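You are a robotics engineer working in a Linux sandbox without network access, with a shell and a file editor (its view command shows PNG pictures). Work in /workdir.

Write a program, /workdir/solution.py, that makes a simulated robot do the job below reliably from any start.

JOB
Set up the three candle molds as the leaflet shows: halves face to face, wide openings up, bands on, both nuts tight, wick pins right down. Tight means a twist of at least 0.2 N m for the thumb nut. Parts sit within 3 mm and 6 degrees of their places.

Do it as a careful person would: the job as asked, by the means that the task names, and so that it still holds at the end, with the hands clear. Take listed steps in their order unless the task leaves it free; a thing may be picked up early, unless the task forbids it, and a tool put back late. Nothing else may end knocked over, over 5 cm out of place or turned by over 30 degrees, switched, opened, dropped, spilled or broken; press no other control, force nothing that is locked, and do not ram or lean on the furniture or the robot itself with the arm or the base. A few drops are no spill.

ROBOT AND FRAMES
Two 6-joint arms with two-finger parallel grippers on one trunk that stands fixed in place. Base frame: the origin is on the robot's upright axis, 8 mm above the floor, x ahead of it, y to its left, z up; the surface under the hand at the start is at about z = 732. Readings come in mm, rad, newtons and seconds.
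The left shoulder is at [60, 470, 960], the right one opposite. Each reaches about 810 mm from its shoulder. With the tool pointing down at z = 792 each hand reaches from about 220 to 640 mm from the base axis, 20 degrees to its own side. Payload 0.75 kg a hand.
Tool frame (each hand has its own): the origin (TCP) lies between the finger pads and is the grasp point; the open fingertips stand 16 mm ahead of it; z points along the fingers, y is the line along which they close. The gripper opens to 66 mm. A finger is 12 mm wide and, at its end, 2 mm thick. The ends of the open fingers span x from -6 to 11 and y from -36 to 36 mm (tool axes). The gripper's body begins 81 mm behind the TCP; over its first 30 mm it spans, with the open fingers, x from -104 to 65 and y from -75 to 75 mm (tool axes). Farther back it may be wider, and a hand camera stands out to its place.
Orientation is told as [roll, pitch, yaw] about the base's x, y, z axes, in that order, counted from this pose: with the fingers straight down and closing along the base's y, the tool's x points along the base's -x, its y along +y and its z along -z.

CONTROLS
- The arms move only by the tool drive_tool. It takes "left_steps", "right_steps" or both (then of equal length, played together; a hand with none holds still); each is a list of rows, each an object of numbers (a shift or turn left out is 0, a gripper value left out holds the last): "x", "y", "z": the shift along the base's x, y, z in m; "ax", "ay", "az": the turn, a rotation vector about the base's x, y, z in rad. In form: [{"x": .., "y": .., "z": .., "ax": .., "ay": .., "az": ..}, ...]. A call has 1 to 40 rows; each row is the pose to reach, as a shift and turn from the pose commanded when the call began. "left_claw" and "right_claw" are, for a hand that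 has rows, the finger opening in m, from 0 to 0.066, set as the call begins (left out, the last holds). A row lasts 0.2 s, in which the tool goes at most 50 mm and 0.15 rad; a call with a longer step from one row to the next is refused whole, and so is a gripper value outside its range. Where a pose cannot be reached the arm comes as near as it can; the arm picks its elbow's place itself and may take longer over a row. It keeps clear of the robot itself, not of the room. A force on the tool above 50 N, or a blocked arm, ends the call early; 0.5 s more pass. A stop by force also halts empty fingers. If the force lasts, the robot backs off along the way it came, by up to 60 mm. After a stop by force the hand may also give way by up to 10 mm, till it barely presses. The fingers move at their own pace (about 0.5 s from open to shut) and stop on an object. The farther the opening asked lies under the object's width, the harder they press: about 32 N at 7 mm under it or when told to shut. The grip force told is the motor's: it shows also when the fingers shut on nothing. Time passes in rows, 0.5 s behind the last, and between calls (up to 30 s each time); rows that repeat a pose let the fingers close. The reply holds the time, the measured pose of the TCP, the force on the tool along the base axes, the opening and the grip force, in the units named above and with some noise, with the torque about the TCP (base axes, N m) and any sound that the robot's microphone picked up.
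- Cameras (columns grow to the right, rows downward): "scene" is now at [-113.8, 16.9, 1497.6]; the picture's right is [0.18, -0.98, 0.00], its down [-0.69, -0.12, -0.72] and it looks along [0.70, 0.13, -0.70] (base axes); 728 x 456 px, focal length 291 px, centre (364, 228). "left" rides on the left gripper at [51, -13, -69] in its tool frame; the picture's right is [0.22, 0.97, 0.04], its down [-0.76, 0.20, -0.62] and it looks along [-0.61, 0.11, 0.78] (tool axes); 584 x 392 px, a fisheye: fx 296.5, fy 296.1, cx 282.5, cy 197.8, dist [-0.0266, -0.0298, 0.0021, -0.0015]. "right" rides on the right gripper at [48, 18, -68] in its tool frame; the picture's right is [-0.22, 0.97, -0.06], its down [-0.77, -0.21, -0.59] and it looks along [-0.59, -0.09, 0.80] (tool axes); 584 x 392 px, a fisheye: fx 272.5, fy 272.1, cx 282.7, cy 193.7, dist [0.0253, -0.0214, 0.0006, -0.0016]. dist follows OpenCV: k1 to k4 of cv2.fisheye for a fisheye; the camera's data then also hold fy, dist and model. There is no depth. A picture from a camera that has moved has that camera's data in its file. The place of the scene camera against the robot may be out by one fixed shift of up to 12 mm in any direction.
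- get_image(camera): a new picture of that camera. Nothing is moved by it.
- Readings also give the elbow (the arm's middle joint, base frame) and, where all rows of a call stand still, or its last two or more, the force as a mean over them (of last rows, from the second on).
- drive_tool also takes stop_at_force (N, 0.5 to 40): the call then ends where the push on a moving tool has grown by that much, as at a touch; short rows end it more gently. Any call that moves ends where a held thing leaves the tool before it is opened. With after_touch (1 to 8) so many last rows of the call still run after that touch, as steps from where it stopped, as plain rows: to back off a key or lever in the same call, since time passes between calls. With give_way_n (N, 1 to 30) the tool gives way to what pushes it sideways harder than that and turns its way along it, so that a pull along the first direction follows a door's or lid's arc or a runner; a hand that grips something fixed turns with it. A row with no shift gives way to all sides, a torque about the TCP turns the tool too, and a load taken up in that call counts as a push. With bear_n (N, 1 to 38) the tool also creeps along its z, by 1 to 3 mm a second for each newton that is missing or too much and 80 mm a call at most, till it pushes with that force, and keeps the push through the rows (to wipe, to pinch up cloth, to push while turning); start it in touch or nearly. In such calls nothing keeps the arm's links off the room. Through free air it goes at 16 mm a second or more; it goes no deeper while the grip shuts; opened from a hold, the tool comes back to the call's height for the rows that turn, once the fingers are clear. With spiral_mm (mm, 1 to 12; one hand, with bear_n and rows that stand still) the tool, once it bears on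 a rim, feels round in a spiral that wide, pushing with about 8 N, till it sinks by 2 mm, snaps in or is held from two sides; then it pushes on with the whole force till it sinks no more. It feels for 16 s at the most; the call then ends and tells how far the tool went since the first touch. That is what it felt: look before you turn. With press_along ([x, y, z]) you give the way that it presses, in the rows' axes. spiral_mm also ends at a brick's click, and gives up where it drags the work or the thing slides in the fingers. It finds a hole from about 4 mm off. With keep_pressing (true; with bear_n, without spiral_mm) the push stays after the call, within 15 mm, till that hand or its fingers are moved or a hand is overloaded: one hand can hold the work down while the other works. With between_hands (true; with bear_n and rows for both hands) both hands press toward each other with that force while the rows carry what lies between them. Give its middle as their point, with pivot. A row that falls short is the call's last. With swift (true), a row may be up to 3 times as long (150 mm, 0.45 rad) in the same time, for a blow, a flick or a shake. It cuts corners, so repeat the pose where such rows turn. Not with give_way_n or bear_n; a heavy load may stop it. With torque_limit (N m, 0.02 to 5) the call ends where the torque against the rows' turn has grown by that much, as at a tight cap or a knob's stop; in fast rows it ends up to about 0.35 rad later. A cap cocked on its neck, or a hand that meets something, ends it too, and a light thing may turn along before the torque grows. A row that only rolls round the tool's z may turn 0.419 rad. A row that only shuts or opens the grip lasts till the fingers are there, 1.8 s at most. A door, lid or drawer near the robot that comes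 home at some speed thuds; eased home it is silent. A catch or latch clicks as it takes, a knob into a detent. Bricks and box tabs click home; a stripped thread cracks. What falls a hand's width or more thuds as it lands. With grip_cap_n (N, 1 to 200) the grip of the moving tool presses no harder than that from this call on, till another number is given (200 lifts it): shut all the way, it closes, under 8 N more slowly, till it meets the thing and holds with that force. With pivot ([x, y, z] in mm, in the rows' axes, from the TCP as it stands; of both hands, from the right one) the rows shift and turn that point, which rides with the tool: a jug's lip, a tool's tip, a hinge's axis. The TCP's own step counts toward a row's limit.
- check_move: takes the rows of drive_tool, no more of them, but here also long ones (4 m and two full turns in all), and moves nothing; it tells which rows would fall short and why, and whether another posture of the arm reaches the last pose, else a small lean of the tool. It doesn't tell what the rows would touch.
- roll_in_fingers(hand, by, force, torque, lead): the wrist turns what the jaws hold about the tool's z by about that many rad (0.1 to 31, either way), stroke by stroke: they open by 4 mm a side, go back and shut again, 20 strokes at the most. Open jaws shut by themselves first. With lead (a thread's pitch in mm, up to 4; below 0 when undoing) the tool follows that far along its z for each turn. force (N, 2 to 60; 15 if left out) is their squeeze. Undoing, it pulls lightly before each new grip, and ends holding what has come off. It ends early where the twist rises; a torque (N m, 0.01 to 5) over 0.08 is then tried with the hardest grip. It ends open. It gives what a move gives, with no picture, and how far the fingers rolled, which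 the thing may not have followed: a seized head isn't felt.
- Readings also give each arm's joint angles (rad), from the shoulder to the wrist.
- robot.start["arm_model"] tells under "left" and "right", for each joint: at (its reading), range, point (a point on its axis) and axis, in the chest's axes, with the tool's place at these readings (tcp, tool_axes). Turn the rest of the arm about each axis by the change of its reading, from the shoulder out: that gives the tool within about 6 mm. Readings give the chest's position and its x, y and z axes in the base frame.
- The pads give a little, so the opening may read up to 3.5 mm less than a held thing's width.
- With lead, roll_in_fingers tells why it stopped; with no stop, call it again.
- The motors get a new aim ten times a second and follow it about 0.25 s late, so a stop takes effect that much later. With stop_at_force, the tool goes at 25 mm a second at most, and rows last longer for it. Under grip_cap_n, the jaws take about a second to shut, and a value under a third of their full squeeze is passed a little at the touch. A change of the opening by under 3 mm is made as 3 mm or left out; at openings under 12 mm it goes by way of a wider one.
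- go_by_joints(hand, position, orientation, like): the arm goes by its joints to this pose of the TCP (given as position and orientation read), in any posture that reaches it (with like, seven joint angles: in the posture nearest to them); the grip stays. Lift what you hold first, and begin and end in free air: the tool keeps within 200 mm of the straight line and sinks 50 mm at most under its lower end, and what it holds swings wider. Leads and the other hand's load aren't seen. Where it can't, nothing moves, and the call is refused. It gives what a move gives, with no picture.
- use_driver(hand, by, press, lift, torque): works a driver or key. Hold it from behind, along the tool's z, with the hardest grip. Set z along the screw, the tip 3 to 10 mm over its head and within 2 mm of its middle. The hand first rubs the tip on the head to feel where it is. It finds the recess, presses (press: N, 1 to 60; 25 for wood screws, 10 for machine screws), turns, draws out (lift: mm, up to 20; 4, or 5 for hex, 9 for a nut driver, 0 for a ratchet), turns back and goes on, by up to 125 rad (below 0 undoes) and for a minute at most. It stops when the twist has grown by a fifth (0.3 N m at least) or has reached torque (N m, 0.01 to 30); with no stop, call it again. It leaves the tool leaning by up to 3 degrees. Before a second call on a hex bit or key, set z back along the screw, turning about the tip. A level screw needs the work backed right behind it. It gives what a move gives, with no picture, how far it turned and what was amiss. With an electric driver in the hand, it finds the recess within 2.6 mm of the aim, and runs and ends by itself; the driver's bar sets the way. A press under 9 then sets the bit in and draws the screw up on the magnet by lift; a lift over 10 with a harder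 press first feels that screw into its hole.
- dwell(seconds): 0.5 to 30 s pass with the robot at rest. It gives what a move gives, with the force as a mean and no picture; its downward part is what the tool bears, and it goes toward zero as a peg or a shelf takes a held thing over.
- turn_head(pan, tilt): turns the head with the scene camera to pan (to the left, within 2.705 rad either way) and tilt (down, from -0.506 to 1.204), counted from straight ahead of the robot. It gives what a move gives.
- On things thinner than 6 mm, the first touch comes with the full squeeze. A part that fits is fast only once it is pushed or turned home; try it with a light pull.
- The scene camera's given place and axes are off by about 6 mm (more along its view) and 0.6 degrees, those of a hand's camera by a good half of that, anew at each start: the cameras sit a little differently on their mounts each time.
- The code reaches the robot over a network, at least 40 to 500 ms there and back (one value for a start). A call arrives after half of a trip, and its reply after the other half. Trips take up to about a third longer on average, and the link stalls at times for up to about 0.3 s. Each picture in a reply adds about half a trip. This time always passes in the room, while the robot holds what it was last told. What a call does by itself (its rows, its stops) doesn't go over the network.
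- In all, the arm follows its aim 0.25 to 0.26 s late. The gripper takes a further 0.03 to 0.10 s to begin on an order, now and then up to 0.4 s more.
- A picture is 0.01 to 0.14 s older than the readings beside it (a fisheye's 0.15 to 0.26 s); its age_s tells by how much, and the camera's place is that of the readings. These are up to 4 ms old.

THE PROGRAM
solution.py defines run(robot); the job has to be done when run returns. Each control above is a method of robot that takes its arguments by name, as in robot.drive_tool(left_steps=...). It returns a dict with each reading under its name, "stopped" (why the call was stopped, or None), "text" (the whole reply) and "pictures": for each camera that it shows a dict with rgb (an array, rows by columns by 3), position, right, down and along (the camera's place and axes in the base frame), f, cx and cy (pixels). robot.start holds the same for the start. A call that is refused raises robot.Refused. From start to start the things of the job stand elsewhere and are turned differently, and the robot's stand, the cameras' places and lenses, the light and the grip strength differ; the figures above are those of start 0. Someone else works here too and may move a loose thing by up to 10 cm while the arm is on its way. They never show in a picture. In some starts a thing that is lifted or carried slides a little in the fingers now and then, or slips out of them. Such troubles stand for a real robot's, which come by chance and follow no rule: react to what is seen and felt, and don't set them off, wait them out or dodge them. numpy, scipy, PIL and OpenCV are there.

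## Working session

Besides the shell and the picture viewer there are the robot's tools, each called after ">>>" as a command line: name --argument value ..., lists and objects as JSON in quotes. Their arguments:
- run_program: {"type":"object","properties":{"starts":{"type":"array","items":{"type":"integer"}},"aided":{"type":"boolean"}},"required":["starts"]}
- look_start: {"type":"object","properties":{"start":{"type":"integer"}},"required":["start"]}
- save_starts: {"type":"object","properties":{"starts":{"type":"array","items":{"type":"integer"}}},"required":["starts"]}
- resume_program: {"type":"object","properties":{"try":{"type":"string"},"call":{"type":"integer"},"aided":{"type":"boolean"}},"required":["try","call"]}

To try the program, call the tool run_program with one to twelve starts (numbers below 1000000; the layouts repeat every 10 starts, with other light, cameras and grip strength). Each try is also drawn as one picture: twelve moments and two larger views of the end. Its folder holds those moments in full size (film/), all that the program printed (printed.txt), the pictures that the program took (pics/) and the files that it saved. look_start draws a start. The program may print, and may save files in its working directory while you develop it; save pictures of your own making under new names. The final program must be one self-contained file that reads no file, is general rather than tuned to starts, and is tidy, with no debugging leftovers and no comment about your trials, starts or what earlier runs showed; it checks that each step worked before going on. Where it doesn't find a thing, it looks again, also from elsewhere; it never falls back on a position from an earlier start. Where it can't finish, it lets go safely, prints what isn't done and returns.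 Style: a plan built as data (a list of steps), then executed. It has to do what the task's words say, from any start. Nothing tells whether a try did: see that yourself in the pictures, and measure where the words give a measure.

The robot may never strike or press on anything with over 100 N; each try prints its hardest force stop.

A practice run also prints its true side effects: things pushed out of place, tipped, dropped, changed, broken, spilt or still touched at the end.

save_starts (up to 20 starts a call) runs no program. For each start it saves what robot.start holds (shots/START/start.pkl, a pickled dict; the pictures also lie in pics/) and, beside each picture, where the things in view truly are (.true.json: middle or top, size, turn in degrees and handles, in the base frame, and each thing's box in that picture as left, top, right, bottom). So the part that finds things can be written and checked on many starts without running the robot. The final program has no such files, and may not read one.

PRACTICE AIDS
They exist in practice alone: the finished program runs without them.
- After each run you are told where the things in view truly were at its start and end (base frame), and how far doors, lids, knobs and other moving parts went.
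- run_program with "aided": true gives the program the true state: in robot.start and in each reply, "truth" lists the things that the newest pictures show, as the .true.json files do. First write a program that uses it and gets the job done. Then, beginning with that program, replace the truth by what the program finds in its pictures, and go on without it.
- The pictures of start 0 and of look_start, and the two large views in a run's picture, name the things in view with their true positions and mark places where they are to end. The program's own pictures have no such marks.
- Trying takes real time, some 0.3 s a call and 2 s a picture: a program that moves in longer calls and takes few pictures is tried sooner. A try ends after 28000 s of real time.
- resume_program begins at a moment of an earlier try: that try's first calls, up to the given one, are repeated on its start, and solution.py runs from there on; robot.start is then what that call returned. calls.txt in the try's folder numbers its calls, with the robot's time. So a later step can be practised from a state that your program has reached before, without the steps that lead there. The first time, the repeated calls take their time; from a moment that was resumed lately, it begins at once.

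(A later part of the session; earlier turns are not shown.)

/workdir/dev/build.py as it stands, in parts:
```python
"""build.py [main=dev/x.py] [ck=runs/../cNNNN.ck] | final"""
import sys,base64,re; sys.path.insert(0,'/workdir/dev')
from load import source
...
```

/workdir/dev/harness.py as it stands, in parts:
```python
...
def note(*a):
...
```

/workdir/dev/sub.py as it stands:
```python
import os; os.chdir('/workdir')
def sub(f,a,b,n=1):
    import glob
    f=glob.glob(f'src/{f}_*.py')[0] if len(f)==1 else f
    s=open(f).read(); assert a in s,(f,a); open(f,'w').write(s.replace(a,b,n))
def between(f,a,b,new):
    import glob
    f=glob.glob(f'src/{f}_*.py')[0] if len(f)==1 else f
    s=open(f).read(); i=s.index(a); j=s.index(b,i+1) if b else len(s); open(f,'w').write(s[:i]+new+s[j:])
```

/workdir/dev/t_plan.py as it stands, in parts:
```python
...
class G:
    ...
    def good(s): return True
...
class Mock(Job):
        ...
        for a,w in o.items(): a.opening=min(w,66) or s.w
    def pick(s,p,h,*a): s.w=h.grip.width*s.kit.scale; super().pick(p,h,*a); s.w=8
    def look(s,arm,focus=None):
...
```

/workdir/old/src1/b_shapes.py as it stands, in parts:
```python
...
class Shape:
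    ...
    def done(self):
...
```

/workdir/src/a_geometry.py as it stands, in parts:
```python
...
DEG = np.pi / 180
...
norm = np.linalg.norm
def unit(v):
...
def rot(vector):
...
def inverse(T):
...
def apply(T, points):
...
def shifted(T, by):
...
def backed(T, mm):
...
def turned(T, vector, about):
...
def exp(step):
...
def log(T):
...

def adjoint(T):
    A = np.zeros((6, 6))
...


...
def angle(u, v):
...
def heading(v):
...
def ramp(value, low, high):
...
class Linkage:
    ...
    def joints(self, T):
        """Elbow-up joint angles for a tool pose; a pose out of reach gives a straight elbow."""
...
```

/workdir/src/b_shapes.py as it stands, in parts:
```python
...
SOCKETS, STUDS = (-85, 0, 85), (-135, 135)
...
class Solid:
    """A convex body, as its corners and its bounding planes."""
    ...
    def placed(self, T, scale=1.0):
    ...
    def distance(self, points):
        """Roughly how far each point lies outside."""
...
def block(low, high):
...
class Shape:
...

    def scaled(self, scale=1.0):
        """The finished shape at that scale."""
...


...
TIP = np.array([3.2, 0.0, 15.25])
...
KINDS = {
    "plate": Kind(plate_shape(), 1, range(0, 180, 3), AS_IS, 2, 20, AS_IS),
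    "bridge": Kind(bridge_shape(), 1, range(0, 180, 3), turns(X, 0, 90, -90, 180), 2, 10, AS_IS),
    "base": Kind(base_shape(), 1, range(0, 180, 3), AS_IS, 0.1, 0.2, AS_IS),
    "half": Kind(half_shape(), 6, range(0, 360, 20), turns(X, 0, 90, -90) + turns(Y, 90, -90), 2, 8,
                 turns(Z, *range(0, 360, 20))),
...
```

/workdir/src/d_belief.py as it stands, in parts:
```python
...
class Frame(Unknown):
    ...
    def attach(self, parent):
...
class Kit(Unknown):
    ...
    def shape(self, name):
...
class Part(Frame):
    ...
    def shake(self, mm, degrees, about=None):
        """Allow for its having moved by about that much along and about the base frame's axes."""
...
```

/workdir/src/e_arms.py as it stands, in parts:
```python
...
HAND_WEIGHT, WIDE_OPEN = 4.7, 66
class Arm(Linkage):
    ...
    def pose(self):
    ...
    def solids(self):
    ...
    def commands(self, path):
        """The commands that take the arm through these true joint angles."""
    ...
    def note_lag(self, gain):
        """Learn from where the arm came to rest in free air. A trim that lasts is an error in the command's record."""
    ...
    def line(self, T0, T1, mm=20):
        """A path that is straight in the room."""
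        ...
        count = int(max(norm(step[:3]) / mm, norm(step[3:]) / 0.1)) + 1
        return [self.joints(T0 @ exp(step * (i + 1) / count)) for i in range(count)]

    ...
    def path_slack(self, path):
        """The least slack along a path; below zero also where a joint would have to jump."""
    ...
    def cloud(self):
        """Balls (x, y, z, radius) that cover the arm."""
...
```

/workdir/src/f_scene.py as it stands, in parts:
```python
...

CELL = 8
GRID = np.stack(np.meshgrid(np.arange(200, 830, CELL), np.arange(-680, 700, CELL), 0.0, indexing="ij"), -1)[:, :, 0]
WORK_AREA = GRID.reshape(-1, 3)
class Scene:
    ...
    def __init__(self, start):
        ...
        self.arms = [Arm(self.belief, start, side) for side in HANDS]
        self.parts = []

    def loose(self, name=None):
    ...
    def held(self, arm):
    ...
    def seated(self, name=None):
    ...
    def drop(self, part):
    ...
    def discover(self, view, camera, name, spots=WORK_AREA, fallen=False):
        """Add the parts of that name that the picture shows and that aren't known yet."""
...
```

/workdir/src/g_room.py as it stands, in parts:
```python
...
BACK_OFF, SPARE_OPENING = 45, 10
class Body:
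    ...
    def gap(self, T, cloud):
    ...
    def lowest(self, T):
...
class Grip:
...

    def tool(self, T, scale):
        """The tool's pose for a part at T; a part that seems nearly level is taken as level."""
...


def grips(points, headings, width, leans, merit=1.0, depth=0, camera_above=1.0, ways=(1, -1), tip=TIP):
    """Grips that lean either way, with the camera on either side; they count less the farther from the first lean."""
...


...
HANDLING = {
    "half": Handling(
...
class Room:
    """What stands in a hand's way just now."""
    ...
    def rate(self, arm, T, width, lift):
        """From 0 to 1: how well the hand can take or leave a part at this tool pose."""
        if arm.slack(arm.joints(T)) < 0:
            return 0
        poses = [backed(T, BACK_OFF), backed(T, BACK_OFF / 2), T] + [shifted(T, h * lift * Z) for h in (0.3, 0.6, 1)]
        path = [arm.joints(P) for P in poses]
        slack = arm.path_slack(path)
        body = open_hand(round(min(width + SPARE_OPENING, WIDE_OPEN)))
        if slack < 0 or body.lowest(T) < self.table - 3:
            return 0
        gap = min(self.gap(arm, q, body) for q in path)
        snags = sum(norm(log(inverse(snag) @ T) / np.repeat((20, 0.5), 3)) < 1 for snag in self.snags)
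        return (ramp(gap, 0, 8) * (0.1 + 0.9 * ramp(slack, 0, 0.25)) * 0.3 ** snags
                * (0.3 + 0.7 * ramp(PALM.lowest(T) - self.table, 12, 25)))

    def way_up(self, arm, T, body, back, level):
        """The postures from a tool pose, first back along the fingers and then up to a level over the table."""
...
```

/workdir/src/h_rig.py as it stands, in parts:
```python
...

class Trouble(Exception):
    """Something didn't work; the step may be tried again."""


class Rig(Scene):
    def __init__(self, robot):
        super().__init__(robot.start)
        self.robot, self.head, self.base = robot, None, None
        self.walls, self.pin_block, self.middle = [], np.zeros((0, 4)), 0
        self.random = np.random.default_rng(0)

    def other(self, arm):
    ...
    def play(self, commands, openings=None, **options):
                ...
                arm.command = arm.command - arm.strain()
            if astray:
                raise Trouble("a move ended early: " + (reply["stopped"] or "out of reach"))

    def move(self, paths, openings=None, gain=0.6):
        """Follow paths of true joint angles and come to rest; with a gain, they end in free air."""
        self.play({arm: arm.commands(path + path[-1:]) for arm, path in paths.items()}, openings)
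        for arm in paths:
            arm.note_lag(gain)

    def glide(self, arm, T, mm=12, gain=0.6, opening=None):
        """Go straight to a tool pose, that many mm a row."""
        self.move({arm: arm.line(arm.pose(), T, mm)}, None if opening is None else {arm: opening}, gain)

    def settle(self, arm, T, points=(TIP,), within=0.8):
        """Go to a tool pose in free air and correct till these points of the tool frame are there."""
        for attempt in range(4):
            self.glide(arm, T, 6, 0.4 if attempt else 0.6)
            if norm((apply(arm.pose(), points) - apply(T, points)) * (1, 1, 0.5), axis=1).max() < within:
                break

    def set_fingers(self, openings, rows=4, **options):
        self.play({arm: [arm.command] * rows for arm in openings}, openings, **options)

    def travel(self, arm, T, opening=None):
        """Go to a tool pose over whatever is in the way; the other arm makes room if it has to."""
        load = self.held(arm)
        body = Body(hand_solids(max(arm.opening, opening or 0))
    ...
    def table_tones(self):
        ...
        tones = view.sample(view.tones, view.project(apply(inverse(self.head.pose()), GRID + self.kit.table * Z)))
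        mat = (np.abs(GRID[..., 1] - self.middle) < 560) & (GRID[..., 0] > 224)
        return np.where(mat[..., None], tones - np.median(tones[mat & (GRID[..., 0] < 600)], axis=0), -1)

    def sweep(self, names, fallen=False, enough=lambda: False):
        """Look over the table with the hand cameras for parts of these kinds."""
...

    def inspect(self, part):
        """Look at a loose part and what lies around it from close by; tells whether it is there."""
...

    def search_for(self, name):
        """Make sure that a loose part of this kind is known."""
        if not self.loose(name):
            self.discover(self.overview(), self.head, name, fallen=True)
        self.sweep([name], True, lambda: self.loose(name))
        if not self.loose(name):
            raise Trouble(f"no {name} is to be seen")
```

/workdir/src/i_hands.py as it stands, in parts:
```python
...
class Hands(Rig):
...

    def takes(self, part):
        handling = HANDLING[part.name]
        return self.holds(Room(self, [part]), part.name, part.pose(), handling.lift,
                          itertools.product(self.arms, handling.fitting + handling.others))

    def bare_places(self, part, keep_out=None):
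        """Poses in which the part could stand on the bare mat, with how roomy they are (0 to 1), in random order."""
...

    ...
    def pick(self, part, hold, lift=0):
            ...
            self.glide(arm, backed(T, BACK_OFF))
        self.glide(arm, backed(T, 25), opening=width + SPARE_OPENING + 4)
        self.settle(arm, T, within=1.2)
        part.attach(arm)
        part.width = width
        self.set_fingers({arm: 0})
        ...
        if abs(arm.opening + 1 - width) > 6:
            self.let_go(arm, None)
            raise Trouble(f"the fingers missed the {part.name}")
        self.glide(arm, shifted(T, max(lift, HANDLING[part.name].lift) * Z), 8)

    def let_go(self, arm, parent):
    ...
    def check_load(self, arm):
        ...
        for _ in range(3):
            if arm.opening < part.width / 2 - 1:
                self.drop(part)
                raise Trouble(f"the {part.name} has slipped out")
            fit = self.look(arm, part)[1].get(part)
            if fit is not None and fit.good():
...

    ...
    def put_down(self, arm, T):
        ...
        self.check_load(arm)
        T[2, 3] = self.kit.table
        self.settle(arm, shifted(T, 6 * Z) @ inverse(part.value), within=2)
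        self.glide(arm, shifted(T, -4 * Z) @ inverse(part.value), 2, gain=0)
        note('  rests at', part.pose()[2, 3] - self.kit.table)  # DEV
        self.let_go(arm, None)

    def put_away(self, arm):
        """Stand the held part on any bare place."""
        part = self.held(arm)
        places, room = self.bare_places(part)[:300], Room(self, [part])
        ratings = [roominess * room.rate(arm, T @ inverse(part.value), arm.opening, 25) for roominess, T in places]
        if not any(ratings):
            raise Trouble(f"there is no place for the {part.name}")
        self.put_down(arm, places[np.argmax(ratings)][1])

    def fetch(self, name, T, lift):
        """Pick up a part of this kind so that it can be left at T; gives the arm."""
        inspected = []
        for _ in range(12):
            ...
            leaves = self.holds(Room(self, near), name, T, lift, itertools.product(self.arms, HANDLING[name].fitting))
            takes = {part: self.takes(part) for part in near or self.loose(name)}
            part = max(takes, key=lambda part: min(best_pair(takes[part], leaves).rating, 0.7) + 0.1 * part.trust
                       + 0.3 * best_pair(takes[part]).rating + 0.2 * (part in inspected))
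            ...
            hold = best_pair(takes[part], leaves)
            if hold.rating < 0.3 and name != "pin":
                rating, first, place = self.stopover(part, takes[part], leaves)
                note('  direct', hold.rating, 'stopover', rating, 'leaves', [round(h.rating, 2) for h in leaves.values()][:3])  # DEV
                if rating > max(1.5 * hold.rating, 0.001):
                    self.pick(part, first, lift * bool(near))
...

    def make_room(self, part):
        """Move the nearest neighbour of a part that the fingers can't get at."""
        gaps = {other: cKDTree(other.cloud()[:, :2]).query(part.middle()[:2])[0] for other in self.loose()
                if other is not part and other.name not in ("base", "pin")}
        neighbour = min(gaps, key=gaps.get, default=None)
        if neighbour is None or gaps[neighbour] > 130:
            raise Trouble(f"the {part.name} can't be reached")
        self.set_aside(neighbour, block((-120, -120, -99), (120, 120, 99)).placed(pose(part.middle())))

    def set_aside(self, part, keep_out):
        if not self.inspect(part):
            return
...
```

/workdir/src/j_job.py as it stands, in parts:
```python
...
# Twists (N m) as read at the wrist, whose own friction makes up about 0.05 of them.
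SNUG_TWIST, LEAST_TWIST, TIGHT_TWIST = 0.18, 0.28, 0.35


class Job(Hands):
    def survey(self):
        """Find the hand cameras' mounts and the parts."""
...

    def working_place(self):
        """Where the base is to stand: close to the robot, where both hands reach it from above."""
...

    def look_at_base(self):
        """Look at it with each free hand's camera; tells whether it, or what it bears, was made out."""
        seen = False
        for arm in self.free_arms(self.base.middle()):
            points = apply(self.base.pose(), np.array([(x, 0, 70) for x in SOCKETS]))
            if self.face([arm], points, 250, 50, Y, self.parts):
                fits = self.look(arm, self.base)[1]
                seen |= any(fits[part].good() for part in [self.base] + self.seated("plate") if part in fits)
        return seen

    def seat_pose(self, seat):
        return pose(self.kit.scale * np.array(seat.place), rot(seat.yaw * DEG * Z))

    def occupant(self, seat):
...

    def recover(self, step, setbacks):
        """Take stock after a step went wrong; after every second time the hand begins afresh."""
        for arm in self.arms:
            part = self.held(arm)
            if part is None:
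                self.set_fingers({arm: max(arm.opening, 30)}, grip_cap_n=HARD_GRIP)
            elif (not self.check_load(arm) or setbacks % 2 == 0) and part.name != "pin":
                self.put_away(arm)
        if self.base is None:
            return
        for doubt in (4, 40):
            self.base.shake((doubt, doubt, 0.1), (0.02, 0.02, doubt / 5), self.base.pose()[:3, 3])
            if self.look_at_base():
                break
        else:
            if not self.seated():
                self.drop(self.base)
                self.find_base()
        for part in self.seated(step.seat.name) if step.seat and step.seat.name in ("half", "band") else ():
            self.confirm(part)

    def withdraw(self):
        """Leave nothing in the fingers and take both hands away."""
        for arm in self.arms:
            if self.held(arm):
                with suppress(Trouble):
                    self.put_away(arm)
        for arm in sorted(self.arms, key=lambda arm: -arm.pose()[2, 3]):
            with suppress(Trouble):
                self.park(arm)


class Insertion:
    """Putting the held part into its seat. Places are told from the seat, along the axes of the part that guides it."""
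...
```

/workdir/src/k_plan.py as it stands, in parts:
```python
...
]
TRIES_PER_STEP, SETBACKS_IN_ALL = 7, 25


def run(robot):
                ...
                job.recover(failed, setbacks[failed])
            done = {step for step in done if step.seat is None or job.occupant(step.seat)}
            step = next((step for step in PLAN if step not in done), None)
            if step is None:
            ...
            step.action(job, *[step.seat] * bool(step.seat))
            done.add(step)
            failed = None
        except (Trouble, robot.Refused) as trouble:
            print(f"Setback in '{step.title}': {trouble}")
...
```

View /workdir/v/a.jpg

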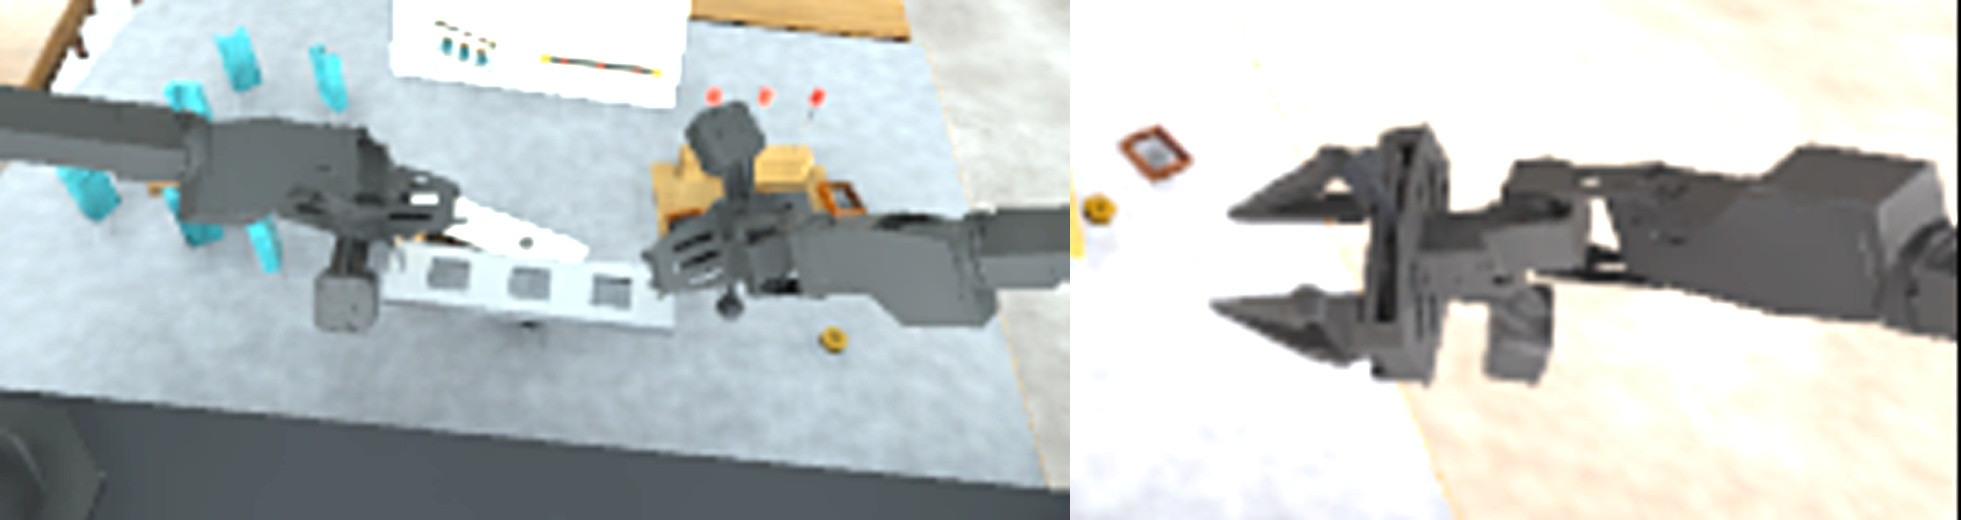

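```bash
cd /workdir && cat > /tmp/e.py <<'E'
import sys; sys.path.insert(0,'/workdir/dev')
from sub import *
# ---- room: cheap checks first
between('g','        if arm.slack(arm.joints(T)) < 0:\n            return 0\n        poses','        gap = min(self.gap','''        body = open_hand(round(min(width + SPARE_OPENING, WIDE_OPEN)))
        if body.lowest(T) < self.table - 3 or arm.slack(arm.joints(T)) < 0:
            return 0
        poses = [backed(T, BACK_OFF), backed(T, BACK_OFF / 2), T] + [shifted(T, h * lift * Z) for h in (0.3, 0.6, 1)]
        path = [arm.joints(P) for P in poses]
        slack = arm.path_slack(path)
        if slack < 0:
            return 0
''')
# ---- rig
sub('h','''        self.robot, self.head, self.base = robot, None, None
        self.walls, self.pin_block, self.middle = [], np.zeros((0, 4)), 0
''','''        self.robot, self.head, self.base = robot, None, None
        self.walls, self.snags, self.pin_block = [], [], np.zeros((0, 4))
''')
sub('h','''            if astray:
                raise Trouble("a move ended early: " + (reply["stopped"] or "out of reach"))
''','''            if astray:
                self.check_fingers(*astray)
                raise Trouble("a move ended early: " + (reply["stopped"] or "out of reach"))

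    def check_fingers(self, *arms):
        for arm in arms:
            part = self.held(arm)
            if part and arm.opening < min(part.width / 2 - 1, 6):
                self.drop(part)
                self.fallen[part.name] = arm.pose()[:3, 3]
                raise Trouble(f"the {part.name} has slipped out")
''')
sub('h','''        self.random = np.random.default_rng(0)
''','''        self.fallen = {}
''')
between('h','    def settle(','    def set_fingers','''    def settle(self, arm, T, points=(TIP,), within=0.8):
        """Go to a tool pose in free air and correct till these points of the tool frame are there."""
        for attempt in range(4):
            self.glide(arm, T, 6, 0.4 if attempt else 0.6)
            miss = norm((apply(arm.pose(), points) - apply(T, points)) * (1, 1, 0.5), axis=1).max()
            if miss > 3: note('  settle miss', miss, 'attempt', attempt, arm.trim * 1000)  # DEV
            if miss < within:
                break
            if miss > SNAG and attempt:
                self.snags.append(T)
                raise Trouble("something is in the hand's way")

''')
sub('h','''

class Trouble''','''SNAG = 7


class Trouble''')
sub('h','''        mat = (np.abs(GRID[..., 1] - self.middle) < 560)''','''        mat = (np.abs(GRID[..., 1] - self.middle) < TABLE_SIDE - 100)''')
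between('h','    def sweep(','    def inspect','''    def scan(self, arms, spot, names, fallen=False):
        """Look over a stretch of the table with a hand camera for parts of these kinds."""
        arm = self.face(arms, np.r_[spot[:2], self.kit.table + 30][None], 330, 60, ignoring=self.parts)
        if arm:
            view, _ = self.look(arm)
            for name in filter(self.missing, names):
                self.discover(view, arm.camera, name, fallen=fallen)

    def sweep(self, names, fallen=False, enough=lambda: False):
        for stretches in itertools.zip_longest(*LOOKOUTS.values()):
            for arm, stretch in zip(self.arms, stretches):
                if stretch and not self.held(arm) and not enough():
                    self.scan([arm], stretch + self.random.normal((0, self.middle), 60 * fallen), names, fallen)

''')
between('h','    def search_for',None,'''    def search_for(self, name):
        """Make sure that a loose part of this kind is known; one that fell is first looked for where it fell."""
        if name in self.fallen:
            spot = self.fallen.pop(name)
            self.scan(self.free_arms(spot), spot, [name], True)
        if not self.loose(name):
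            self.discover(self.overview(), self.head, name, fallen=True)
        self.sweep([name], True, lambda: self.loose(name))
        if not self.loose(name):
            raise Trouble(f"no {name} is to be seen")
''')
# ---- scene
sub('f','''        self.parts = []
''','''        self.parts, self.middle = [], 60
        self.random = np.random.default_rng(0)
''')
sub('f','CELL = 8\n','CELL, TABLE_SIDE = 8, 650\n')
sub('f','np.arange(-680, 700, CELL)','np.arange(-720, 860, CELL)')
# ---- hands
sub('i','''    def takes(self, part):
        handling = HANDLING[part.name]
        return self.holds(Room(self, [part]), part.name''','''    def takes(self, part, without=()):
        handling = HANDLING[part.name]
        return self.holds(Room(self, [part, *without]), part.name''')
between('i','    def bare_places','    def pick(','''    def free_space(self, keep_out=None):
        """For each cell of the table, how far the bare mat reaches around it."""
        bare = (np.abs(self.table_tones()) < (0.035, 0.035, 0.35)).all(-1)
        taken = np.vstack([other.cloud()[:, :2] for other in self.parts if other.parent not in self.arms])
        bare &= cKDTree(taken).query(GRID[..., :2])[0] > CELL
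        for solid in self.base.solids()[:1] + [keep_out] * (keep_out is not None):
            bare &= solid.distance(WORK_AREA + (self.kit.table + 10) * Z).reshape(bare.shape) > 0
        return CELL * ndimage.distance_transform_edt(bare)

    def bare_places(self, part, space, rests):
        """Poses in which the part could rest on the bare mat, with how roomy they are (0 to 1), in random order."""
        places = []
        for spot in self.random.permutation(GRID[(space > 25) & (GRID[..., 0] < 620)])[:1500]:
            R = rot(self.random.uniform(-np.pi, np.pi) * Z) @ self.random.choice(rests)
            T = part.shape.resting(R, spot + self.kit.table * Z)
            cells = (part.cloud(T)[::3, :2] - GRID[0, 0, :2]) / CELL
            least = ndimage.map_coordinates(space, cells.T, order=1).min()
            if least > 14:
                places.append((0.3 + 0.7 * ramp(least, 14, 45), T))
        return places

    def stopover(self, part, takes, leaves, keep_out=None):
        """The best hold and place for putting a part on the table, as near upright as can be, to be taken anew."""
        space, best = self.free_space(keep_out), (0, None, None)
        rests = KINDS[part.name].rests[part.name == "pin":]
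        for _, alike in itertools.groupby(rests, lambda R: round(R[2, 2])):
            if takes and best[0] == 0:
                best = self.best_place(part, takes, leaves, self.bare_places(part, space, list(alike)))
        return best

    def best_place(self, part, takes, leaves, places):
        firsts, seconds = ([key for arm in self.arms for key in [key for key in holds if key[0] is arm][:8]]
                           for holds in (takes, leaves))
        room, limit, best = Room(self, [part]), best_pair(takes).rating, (0, None, None)
        reach = [max(min(norm((arm.shoulder - T[:3, 3])[:2]) for arm, _ in keys) for keys in (firsts, seconds or firsts))
                 for _, T in places]
        places = sorted(((roominess * (1 - ramp(abs(far - 400), 100, 350)), T)
                         for (roominess, T), far in zip(places, reach)), key=lambda place: -round(place[0], 1))
        for tried, (roominess, T) in enumerate(places):
            if best[0] > limit * roominess * (1 - tried / 400):
                break
            first = best_pair(takes, self.holds(room, part.name, T, 30, firsts))
            if first.rating * roominess > best[0]:
                second = best_pair(self.holds(room, part.name, T, 30, seconds), leaves)
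                rating = first.rating * roominess * (0.01 + second.rating)
                if rating > best[0]:
                    best = rating, first, T
        return best

''')
sub('i','''        self.settle(arm, T, within=1.2)
        part.attach(arm)
''','''        self.reach_in(arm, T)
        part.attach(arm)
''')
sub('i','''            self.let_go(arm, None)
            raise Trouble(f"the fingers missed the {part.name}")
        self.glide(arm, shifted(T, max(lift, HANDLING[part.name].lift) * Z), 8)
''','''            self.snags.append(T)
            self.let_go(arm, None)
            raise Trouble(f"the fingers missed the {part.name}")
        self.glide(arm, shifted(T, max(lift, HANDLING[part.name].lift) * Z), 8)

    def reach_in(self, arm, T):
        """Bring the open fingers round a part: line them up, go in, and stop if they meet something."""
        def miss():
            return apply(inverse(T) @ arm.pose(), TIP) - TIP

        if norm(miss()[:2]) > 3:
            self.settle(arm, backed(T, 30), within=3)
        for attempt in range(3):
            self.glide(arm, T, 6, gain=0)
            if norm(miss()) > 4: note('  reach miss', miss(), 'attempt', attempt, arm.trim * 1000)  # DEV
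            if norm(miss()) > SNAG * (1 if attempt else 1.5):
                self.snags.append(T)
                self.glide(arm, backed(T, BACK_OFF))
                raise Trouble("something is in the fingers' way")
            arm.note_lag(0.4 if attempt else 0.6)
            if norm(miss()) < 1.4:
                break
''')
sub('i','self.glide(arm, backed(T, 25), opening','self.glide(arm, backed(T, 32), opening')
sub('i','''            if arm.opening < part.width / 2 - 1:
                self.drop(part)
                raise Trouble(f"the {part.name} has slipped out")
''','''            self.check_fingers(arm)
''')
sub('i','''        T[2, 3] = self.kit.table
''','''        T = shifted(T, (self.kit.table - apply(T, part.shape.corners)[:, 2].min()) * Z)
''')
sub('i',"note('  rests at', part.pose()[2, 3] - self.kit.table)","note('  rests at', part.pose()[2, 3] - T[2, 3], 'up', T[2, 2])")
between('i','    def put_away','    def fetch','''    def put_away(self, arm):
        """Put the held part on any bare place."""
        part = self.held(arm)
        space, room = self.free_space(), Room(self, [part])
        for rest in KINDS[part.name].rests[part.name == "pin":]:
            places = self.bare_places(part, space, [rest @ turn for turn in HANDLING[part.name].alike])
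            ratings = [roominess * room.rate(arm, T @ inverse(part.value), arm.opening, 25) for roominess, T in places]
            if any(ratings):
                return self.put_down(arm, places[np.argmax(ratings)][1])
        raise Trouble(f"there is no place for the {part.name}")

''')
sub('i','''            takes = {part: self.takes(part) for part in near or self.loose(name)}
''','''            if not leaves:
                raise Trouble(f"the place for the {name} can't be reached")
            takes = {part: self.takes(part) for part in near or self.loose(name)}
''')
sub('i','''            if hold.rating < 0.3 and name != "pin":''','''            if hold.rating < (0.03 if name == "pin" else 0.3):''')
sub('i','if rating > max(1.5 * hold.rating, 0.001):','if rating > 1.5 * hold.rating:')
between('i','    def make_room','    def set_aside','''    def make_room(self, part):
        """Move a neighbour that keeps the hand from a part."""
        middle = part.middle()
        near = sorted((other for other in self.loose() if other not in (part, self.base)),
                      key=lambda other: norm(other.cloud()[:, :2] - middle[:2], axis=1).min())
        for count, neighbour in enumerate(near[:5], 1):
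            if best_pair(self.takes(part, near[:count])).rating > 0.05:
                return self.set_aside(neighbour, block((-150, -150, -99), (150, 150, 99)).placed(pose(middle)))
        raise Trouble(f"the {part.name} can't be reached")

''')
sub('b','''    def scaled(self, scale=1.0):''','''    def resting(self, R, point):
        """The pose in which the finished shape, so turned, rests with its middle over a point."""
        return pose(point - R @ self.middle * (1, 1, 0) - (self.corners @ R[2]).min() * Z, R)

    def scaled(self, scale=1.0):''')
# ---- job
between('j','    def working_place','    def look_at_base','''    def wood(self):
        """Points on the wooden boards and rests, with the piece of its rest that the plate may hide."""
        wood = GRID[self.table_tones()[..., 0] > 0.06] + (self.kit.table + 10) * Z
        for part in self.loose("nut") + self.loose("band"):
            wood = wood[norm(wood - part.middle(), axis=1) > part.shape.high[0] + 20]
        for plate in self.loose("plate"):
            wood = np.vstack([wood, apply(plate.pose(), plate.shape.points * (0.4, 1.4, 0))])
        return wood

    def footprint_gap(self, poses, points):
        """How near the base in any of these poses comes to the points, as seen from above."""
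        footprint = column(*self.base.shape.high[:2].round())
        return min(footprint.placed(T).distance(points[:, :3]).min(initial=99) for T in poses)

    def working_place(self, wood):
        """Where the base is to stand: close to the robot, where both hands reach it from above."""
        places = [pose((x, y, self.kit.table), rot(-np.pi / 2 * Z)) for x in (264, 254) for y in (15, 35, -5)]
        return max(places, key=lambda T: min(self.footprint_gap([T], wood), 15))

    def base_within_reach(self):
        T = self.base.pose()
        return abs(T[0, 3] - 259) < 17 and abs(T[1, 3] - 15) < 35 and angle(T[:3, 1], X) < 5 * DEG

    def lifting_place(self, wood, others):
        """Where to slide the base so that the arms can lift it, and the parts that are in the way."""
        start = self.base.pose()
        clouds = [wood] + [part.cloud() for part in others] + [np.linspace(*wall.corners[[0, 4]]) for wall in self.walls]
        margins = [min(self.footprint_gap([start], cloud) - 1, 10) for cloud in clouds]
        best = min(best_tilt(start, self.kit.scale, self.base_weight)[0] + 0.5, self.base_weight), start, []
        for step in self.random.normal(0, (35, 35, 0, 0, 0, 0.25), (1500, 6)):
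            T = start @ exp(step)
            merit = best_tilt(T, self.kit.scale, self.base_weight)[0] - (norm(step[:2]) + 150 * abs(step[5])) / 300
            if merit > best[0]:
                met = [self.footprint_gap(between(start, T, 4), cloud) < margin for cloud, margin in zip(clouds, margins)]
                blocking = list(itertools.compress(others, met[1:]))
                if len(blocking) == sum(met) and merit - 1.5 * len(blocking) > best[0]:
                    best = merit - 1.5 * len(blocking), T, blocking
        note('  lifting place', best[0], log(inverse(start) @ best[1]) * (1, 1, 0, 0, 0, 57), [p.name for p in best[2]])  # DEV
        return best[1:]

    def bring_base(self):
        """Clear the working place and carry the base there; where it is too heavy to lift, first slide it nearer."""
        slid = False
        for arm in filter(self.held, self.arms):
            self.put_away(arm)
        for _ in range(12):
            if self.base_within_reach():
                return
            wood, others = self.wood(), [part for part in self.loose() if part is not self.base]
            goal = self.working_place(wood)
            place, blocking = (self.base.pose(), []) if slid else self.lifting_place(wood, others)
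            blocking += [part for part in others if self.footprint_gap([goal], part.cloud()) < 20
                         or self.footprint_gap([goal], part.middle()[None]) < 55]
            if blocking:
                self.set_aside(blocking[0], Solid(np.vstack([column(215, 95).placed(T).corners for T in (goal, place)])))
            elif np.allclose(place, self.base.pose()):
                Carrying(self, self.base_way(goal, others), (118,), BASE_WEIGHT).run()
            else:
                Carrying(self, between(self.base.pose(), place, 3), (50, 85, 118), BASE_WEIGHT / 3).run()
                slid = True
        raise Trouble("the base doesn't get to its working place")

    def base_way(self, goal, others):
        """The poses through which the base is carried: tilted toward the weaker arm at first, and just high enough."""
        start = self.base.pose()
        stops = between(best_tilt(start, self.kit.scale, self.base_weight + 2)[1], goal, 5)
        top = max([30] + [part.cloud()[:, 2].max() - self.kit.table for part in others
                          if self.footprint_gap(stops, part.cloud()) < 25])
        lows = [apply(T, self.base.shape.corners)[:, 2].min() - self.kit.table for T in stops]
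        note('  tilt', angle(stops[0][:3, 2], Z) / DEG, 'top', top)  # DEV
        return ([start, shifted(stops[0], 12 * Z)] + [shifted(T, (top + 22 - low) * Z) for T, low in zip(stops, lows)]
                + [shifted(goal, 5 * Z)])

''')
sub('j','''class Job(Hands):
''','''BASE_WEIGHT = 11


@lru_cache(None)
def column(x, y):
    return block((-x, -y, -200), (x, y, 200))


def best_tilt(T, scale, enough):
    """How many newtons the arms can lift at the base's studs, and the tilted pose that shares the load to that end."""
    options = []
    for degrees in (0, -5, 5, -10, 10, -15, 15):
        P = T @ turned(np.eye(4), degrees * DEG * Y, np.sign(degrees) * 150 * scale * X)
        studs = apply(P, scale * np.array([(x, 0, 118) for x in STUDS]))[:, :2]
        shares = norm(studs[::-1] - P[:2, 3], axis=1) / norm(studs[1] - studs[0])
        strengths = (818 - norm(studs - ((60, 470), (60, -470)), axis=1)) / 26
        options.append((min(*(strengths / shares), enough), P))
    return max(options, key=lambda option: option[0])


class Job(Hands):
    base_weight = BASE_WEIGHT + 3

''')
sub('j','SNUG_TWIST, LEAST_TWIST, TIGHT_TWIST = 0.18, 0.28, 0.35\n\n\n','SNUG_TWIST, LEAST_TWIST, TIGHT_TWIST = 0.18, 0.28, 0.35\n')
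sub('a','''def adjoint(T):''','''def between(T0, T1, count):
    """That many poses evenly from one pose to another, both included."""
    step = log(inverse(T0) @ T1)
    return [T0 @ exp(share * step) for share in np.linspace(0, 1, count)]


def adjoint(T):''')
sub('e','''        return [self.joints(T0 @ exp(step * (i + 1) / count)) for i in range(count)]''','''        return [self.joints(T) for T in between(T0, T1, count + 1)[1:]]''')
sub('j','''class Insertion:''','''class Carrying:
    """Moving the base through some poses with both hands, which hold its studs and bear that many newtons."""

    def __init__(self, job, way, heights, load):
        self.job, self.way, self.load = job, way, load
        self.grips = {arm: self.best_grip(arm, x, heights) for arm, x in zip(job.arms, STUDS)}

    def best_grip(self, arm, x, heights):
        """A wrist that is near the shoulder leaves the arm more strength."""
        room, best = Room(self.job, [self.job.base]), (0, None)
        for grip in grips([(x, 0, z) for z in heights], range(0, 360, 15), 8, (45, 52, 60, 38, 30), depth=8, ways=[1]):
            tools = [grip.tool(T, self.job.kit.scale, 0) for T in self.way]
            outward = tools[0][:3, 2] @ unit((tools[0][:3, 3] - arm.shoulder) * (1, 1, 0))
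            rating = (ramp(outward, -0.2, 0.9) * heights[0] / grip.point[2]
                      * ramp(arm.path_slack([arm.joints(T) for T in tools]), 0, 0.2))
            if rating > best[0]:
                rating *= np.sqrt(room.rate(arm, tools[0], 30, 0) * room.rate(arm, tools[-1], 30, 0))
                rating *= ramp(min(room.gap(arm, arm.joints(T), open_hand(8)) for T in tools), 0, 18)
                best = max(best, (rating, grip), key=lambda pair: pair[0])
        note('  stud grip', arm.side, best[0], best[1] and (best[1].tool(self.way[0], 1)[:3, 2].round(2).tolist(), best[1].point[2]))  # DEV
        if best[1] is None:
            raise Trouble("the base's studs can't be reached")
        return best[1]

    def tools(self, T):
        return {arm: grip.tool(T, self.job.kit.scale, 0) for arm, grip in self.grips.items()}

    def take(self):
        job, base = self.job, self.job.base
        for arm, T in self.tools(base.pose()).items():
            job.travel(arm, backed(T, BACK_OFF), 40)
        for arm in job.arms:
            fit = job.look(arm, base)[1].get(base)
            if fit is None or not fit.good():
                raise Trouble("the base isn't where it was")
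        for arm, T in self.tools(base.pose()).items():
            job.reach_in(arm, T)
        job.set_fingers(dict.fromkeys(job.arms, 0))

    def go(self, T):
        job, tools = self.job, self.tools(T)
        for _ in range(3):
            if min(arm.opening for arm in job.arms) < 3:
                raise Trouble("a stud isn't in the fingers")
            count = int(max(norm((arm.pose() - tools[arm])[:3, 3]) for arm in job.arms) / 10) + 2
            job.move({arm: [arm.joints(P) for P in between(arm.pose(), tools[arm], count)[1:]] for arm in job.arms})
            note('  carry', *[arm.pose()[:3, 3] - tools[arm][:3, 3] for arm in job.arms], *[arm.trim[1] * 1000 for arm in job.arms])  # DEV
            if max(norm((arm.pose() - tools[arm])[:3, 3]) for arm in job.arms) < 7:
                return
        job.base_weight += 2
        raise Trouble("the base is too heavy this far out")

    def leave(self):
        job, rest = self.job, self.tools(self.job.base.pose())
        for arm in job.arms:
            arm.load, arm.trim = 0, np.zeros(6)
            rest[arm] = arm.commands([arm.joints(shifted(arm.pose(), (rest[arm] - arm.pose())[2, 3] * Z))])[0]
        job.base.shake((8, 8, 0.2), (0.05, 0.05, 3), job.base.pose()[:3, 3])
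        with suppress(Trouble):
            job.play({arm: np.linspace(arm.command, rest[arm], 12) for arm in job.arms})
        job.set_fingers(dict.fromkeys(job.arms, 40))
        job.move({arm: arm.line(arm.pose(), backed(arm.pose(), BACK_OFF)) for arm in job.arms})

    def run(self):
        job, base = self.job, self.job.base
        self.take()
        correction = (base.pose() - self.way[0])[:3, 3]
        try:
            for arm in job.arms:
                arm.load = self.load / 2
            for T, share in zip(self.way[1:], np.linspace(1, 0, len(self.way) - 1)):
                self.go(shifted(T, correction * (share, share, 1)))
                base.value = pose((*T[:2, 3], base.value[2, 3]), rot(heading(T[:, 0]) * Z))
        finally:
            self.leave()
        if not job.look_at_base():
            raise Trouble("the base isn't where it was put")


class Insertion:''')
between('g','    def tool(self, T, scale)','def grips(','''    def tool(self, T, scale, nearly=4 * DEG):
        """The tool's pose for a part at T; a part that seems nearly level is taken as level."""
        up = T[:3, :3] @ np.round(T[2, :3])
        R = (rot(np.cross(up, Z)) if angle(up, Z) < nearly else np.eye(3)) @ T[:3, :3]
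        return pose(apply(T, scale * self.point) - R @ self.reach, R @ self.R)


''')
between('j','    def look_at_base','    def seat_pose','''    def look_at_base(self):
        """Look at it with each free hand's camera; gives what was made out of it and of the parts that it bears."""
        seen = set()
        for arm in self.free_arms(self.base.middle()):
            points = apply(self.base.pose(), np.array([(x, 0, 70) for x in SOCKETS]))
            if self.face([arm], points, 250, 50, Y, self.parts):
                seen |= self.made_out(self.look(arm, self.base)[1])
        return seen

    def made_out(self, fits):
        return {part for part in [self.base] + self.seated() if part in fits and fits[part].good()}

''')
between('j','    def recover','class Carrying','''    def recover(self, step, setbacks):
        """Take stock after a step went wrong; after every second time the hand begins afresh."""
        for arm in self.arms:
            if not self.held(arm):
                self.set_fingers({arm: max(arm.opening + SPARE_OPENING, 30)}, grip_cap_n=HARD_GRIP)
            elif not self.check_load(arm) or setbacks % 2 == 0:
                self.put_away(arm)
        if self.base is None:
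            return
        for doubt in (4, 40):
            self.base.shake((doubt, doubt, 0.1), (0.02, 0.02, doubt / 5), self.base.pose()[:3, 3])
            seen = self.look_at_base()
            if any(KINDS[part.name].count == 1 for part in seen):
                break
        else:
            if not self.seated():
                self.drop(self.base)
                self.find_base()
        for part in self.seated()[::-1]:
            if part not in seen and part.name in {step.seat and step.seat.name, self.last_fitted}:
                self.confirm(part)

    def withdraw(self):
        """Leave nothing in the fingers and take both hands away."""
        for arm in filter(self.held, self.arms):
            with suppress(Trouble):
                self.put_away(arm)
        for arm in sorted(self.arms, key=lambda arm: -arm.pose()[2, 3]):
            with suppress(Trouble):
                self.park(arm)


''')
sub('j','''            if part not in seen and part.name in {step.seat and step.seat.name, self.last_fitted}:
                self.confirm(part)''','''            if part not in seen:
                self.confirm(part)''')
sub('j','''        for part in self.seated()[::-1]:''','''        for part in self.seated(step.seat.name) if step.seat and step.seat.name in ("half", "band") else ():''')
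sub('k','''            done = {step for step in done if step.seat is None or job.occupant(step.seat)}
''','''            done = {step for step in done if still_holds(step, job)}
''')
sub('k','''TRIES_PER_STEP, SETBACKS_IN_ALL = 7, 25

''','''TRIES_PER_STEP, SETBACKS_IN_ALL = 10, 40


def still_holds(step, job):
    if step.action is Job.bring_base:
        return bool(job.seated()) or job.base_within_reach()
    return step.seat is None or job.occupant(step.seat) is not None

''')
sub('k','''            done.add(step)
''','''            done.add(step)
            job.snags.clear()
''')
E
sed -i 's/^from sub import \*/from sub import sub,between/' /tmp/e.py; python3 /tmp/e.py
```

```text
(no output)
```

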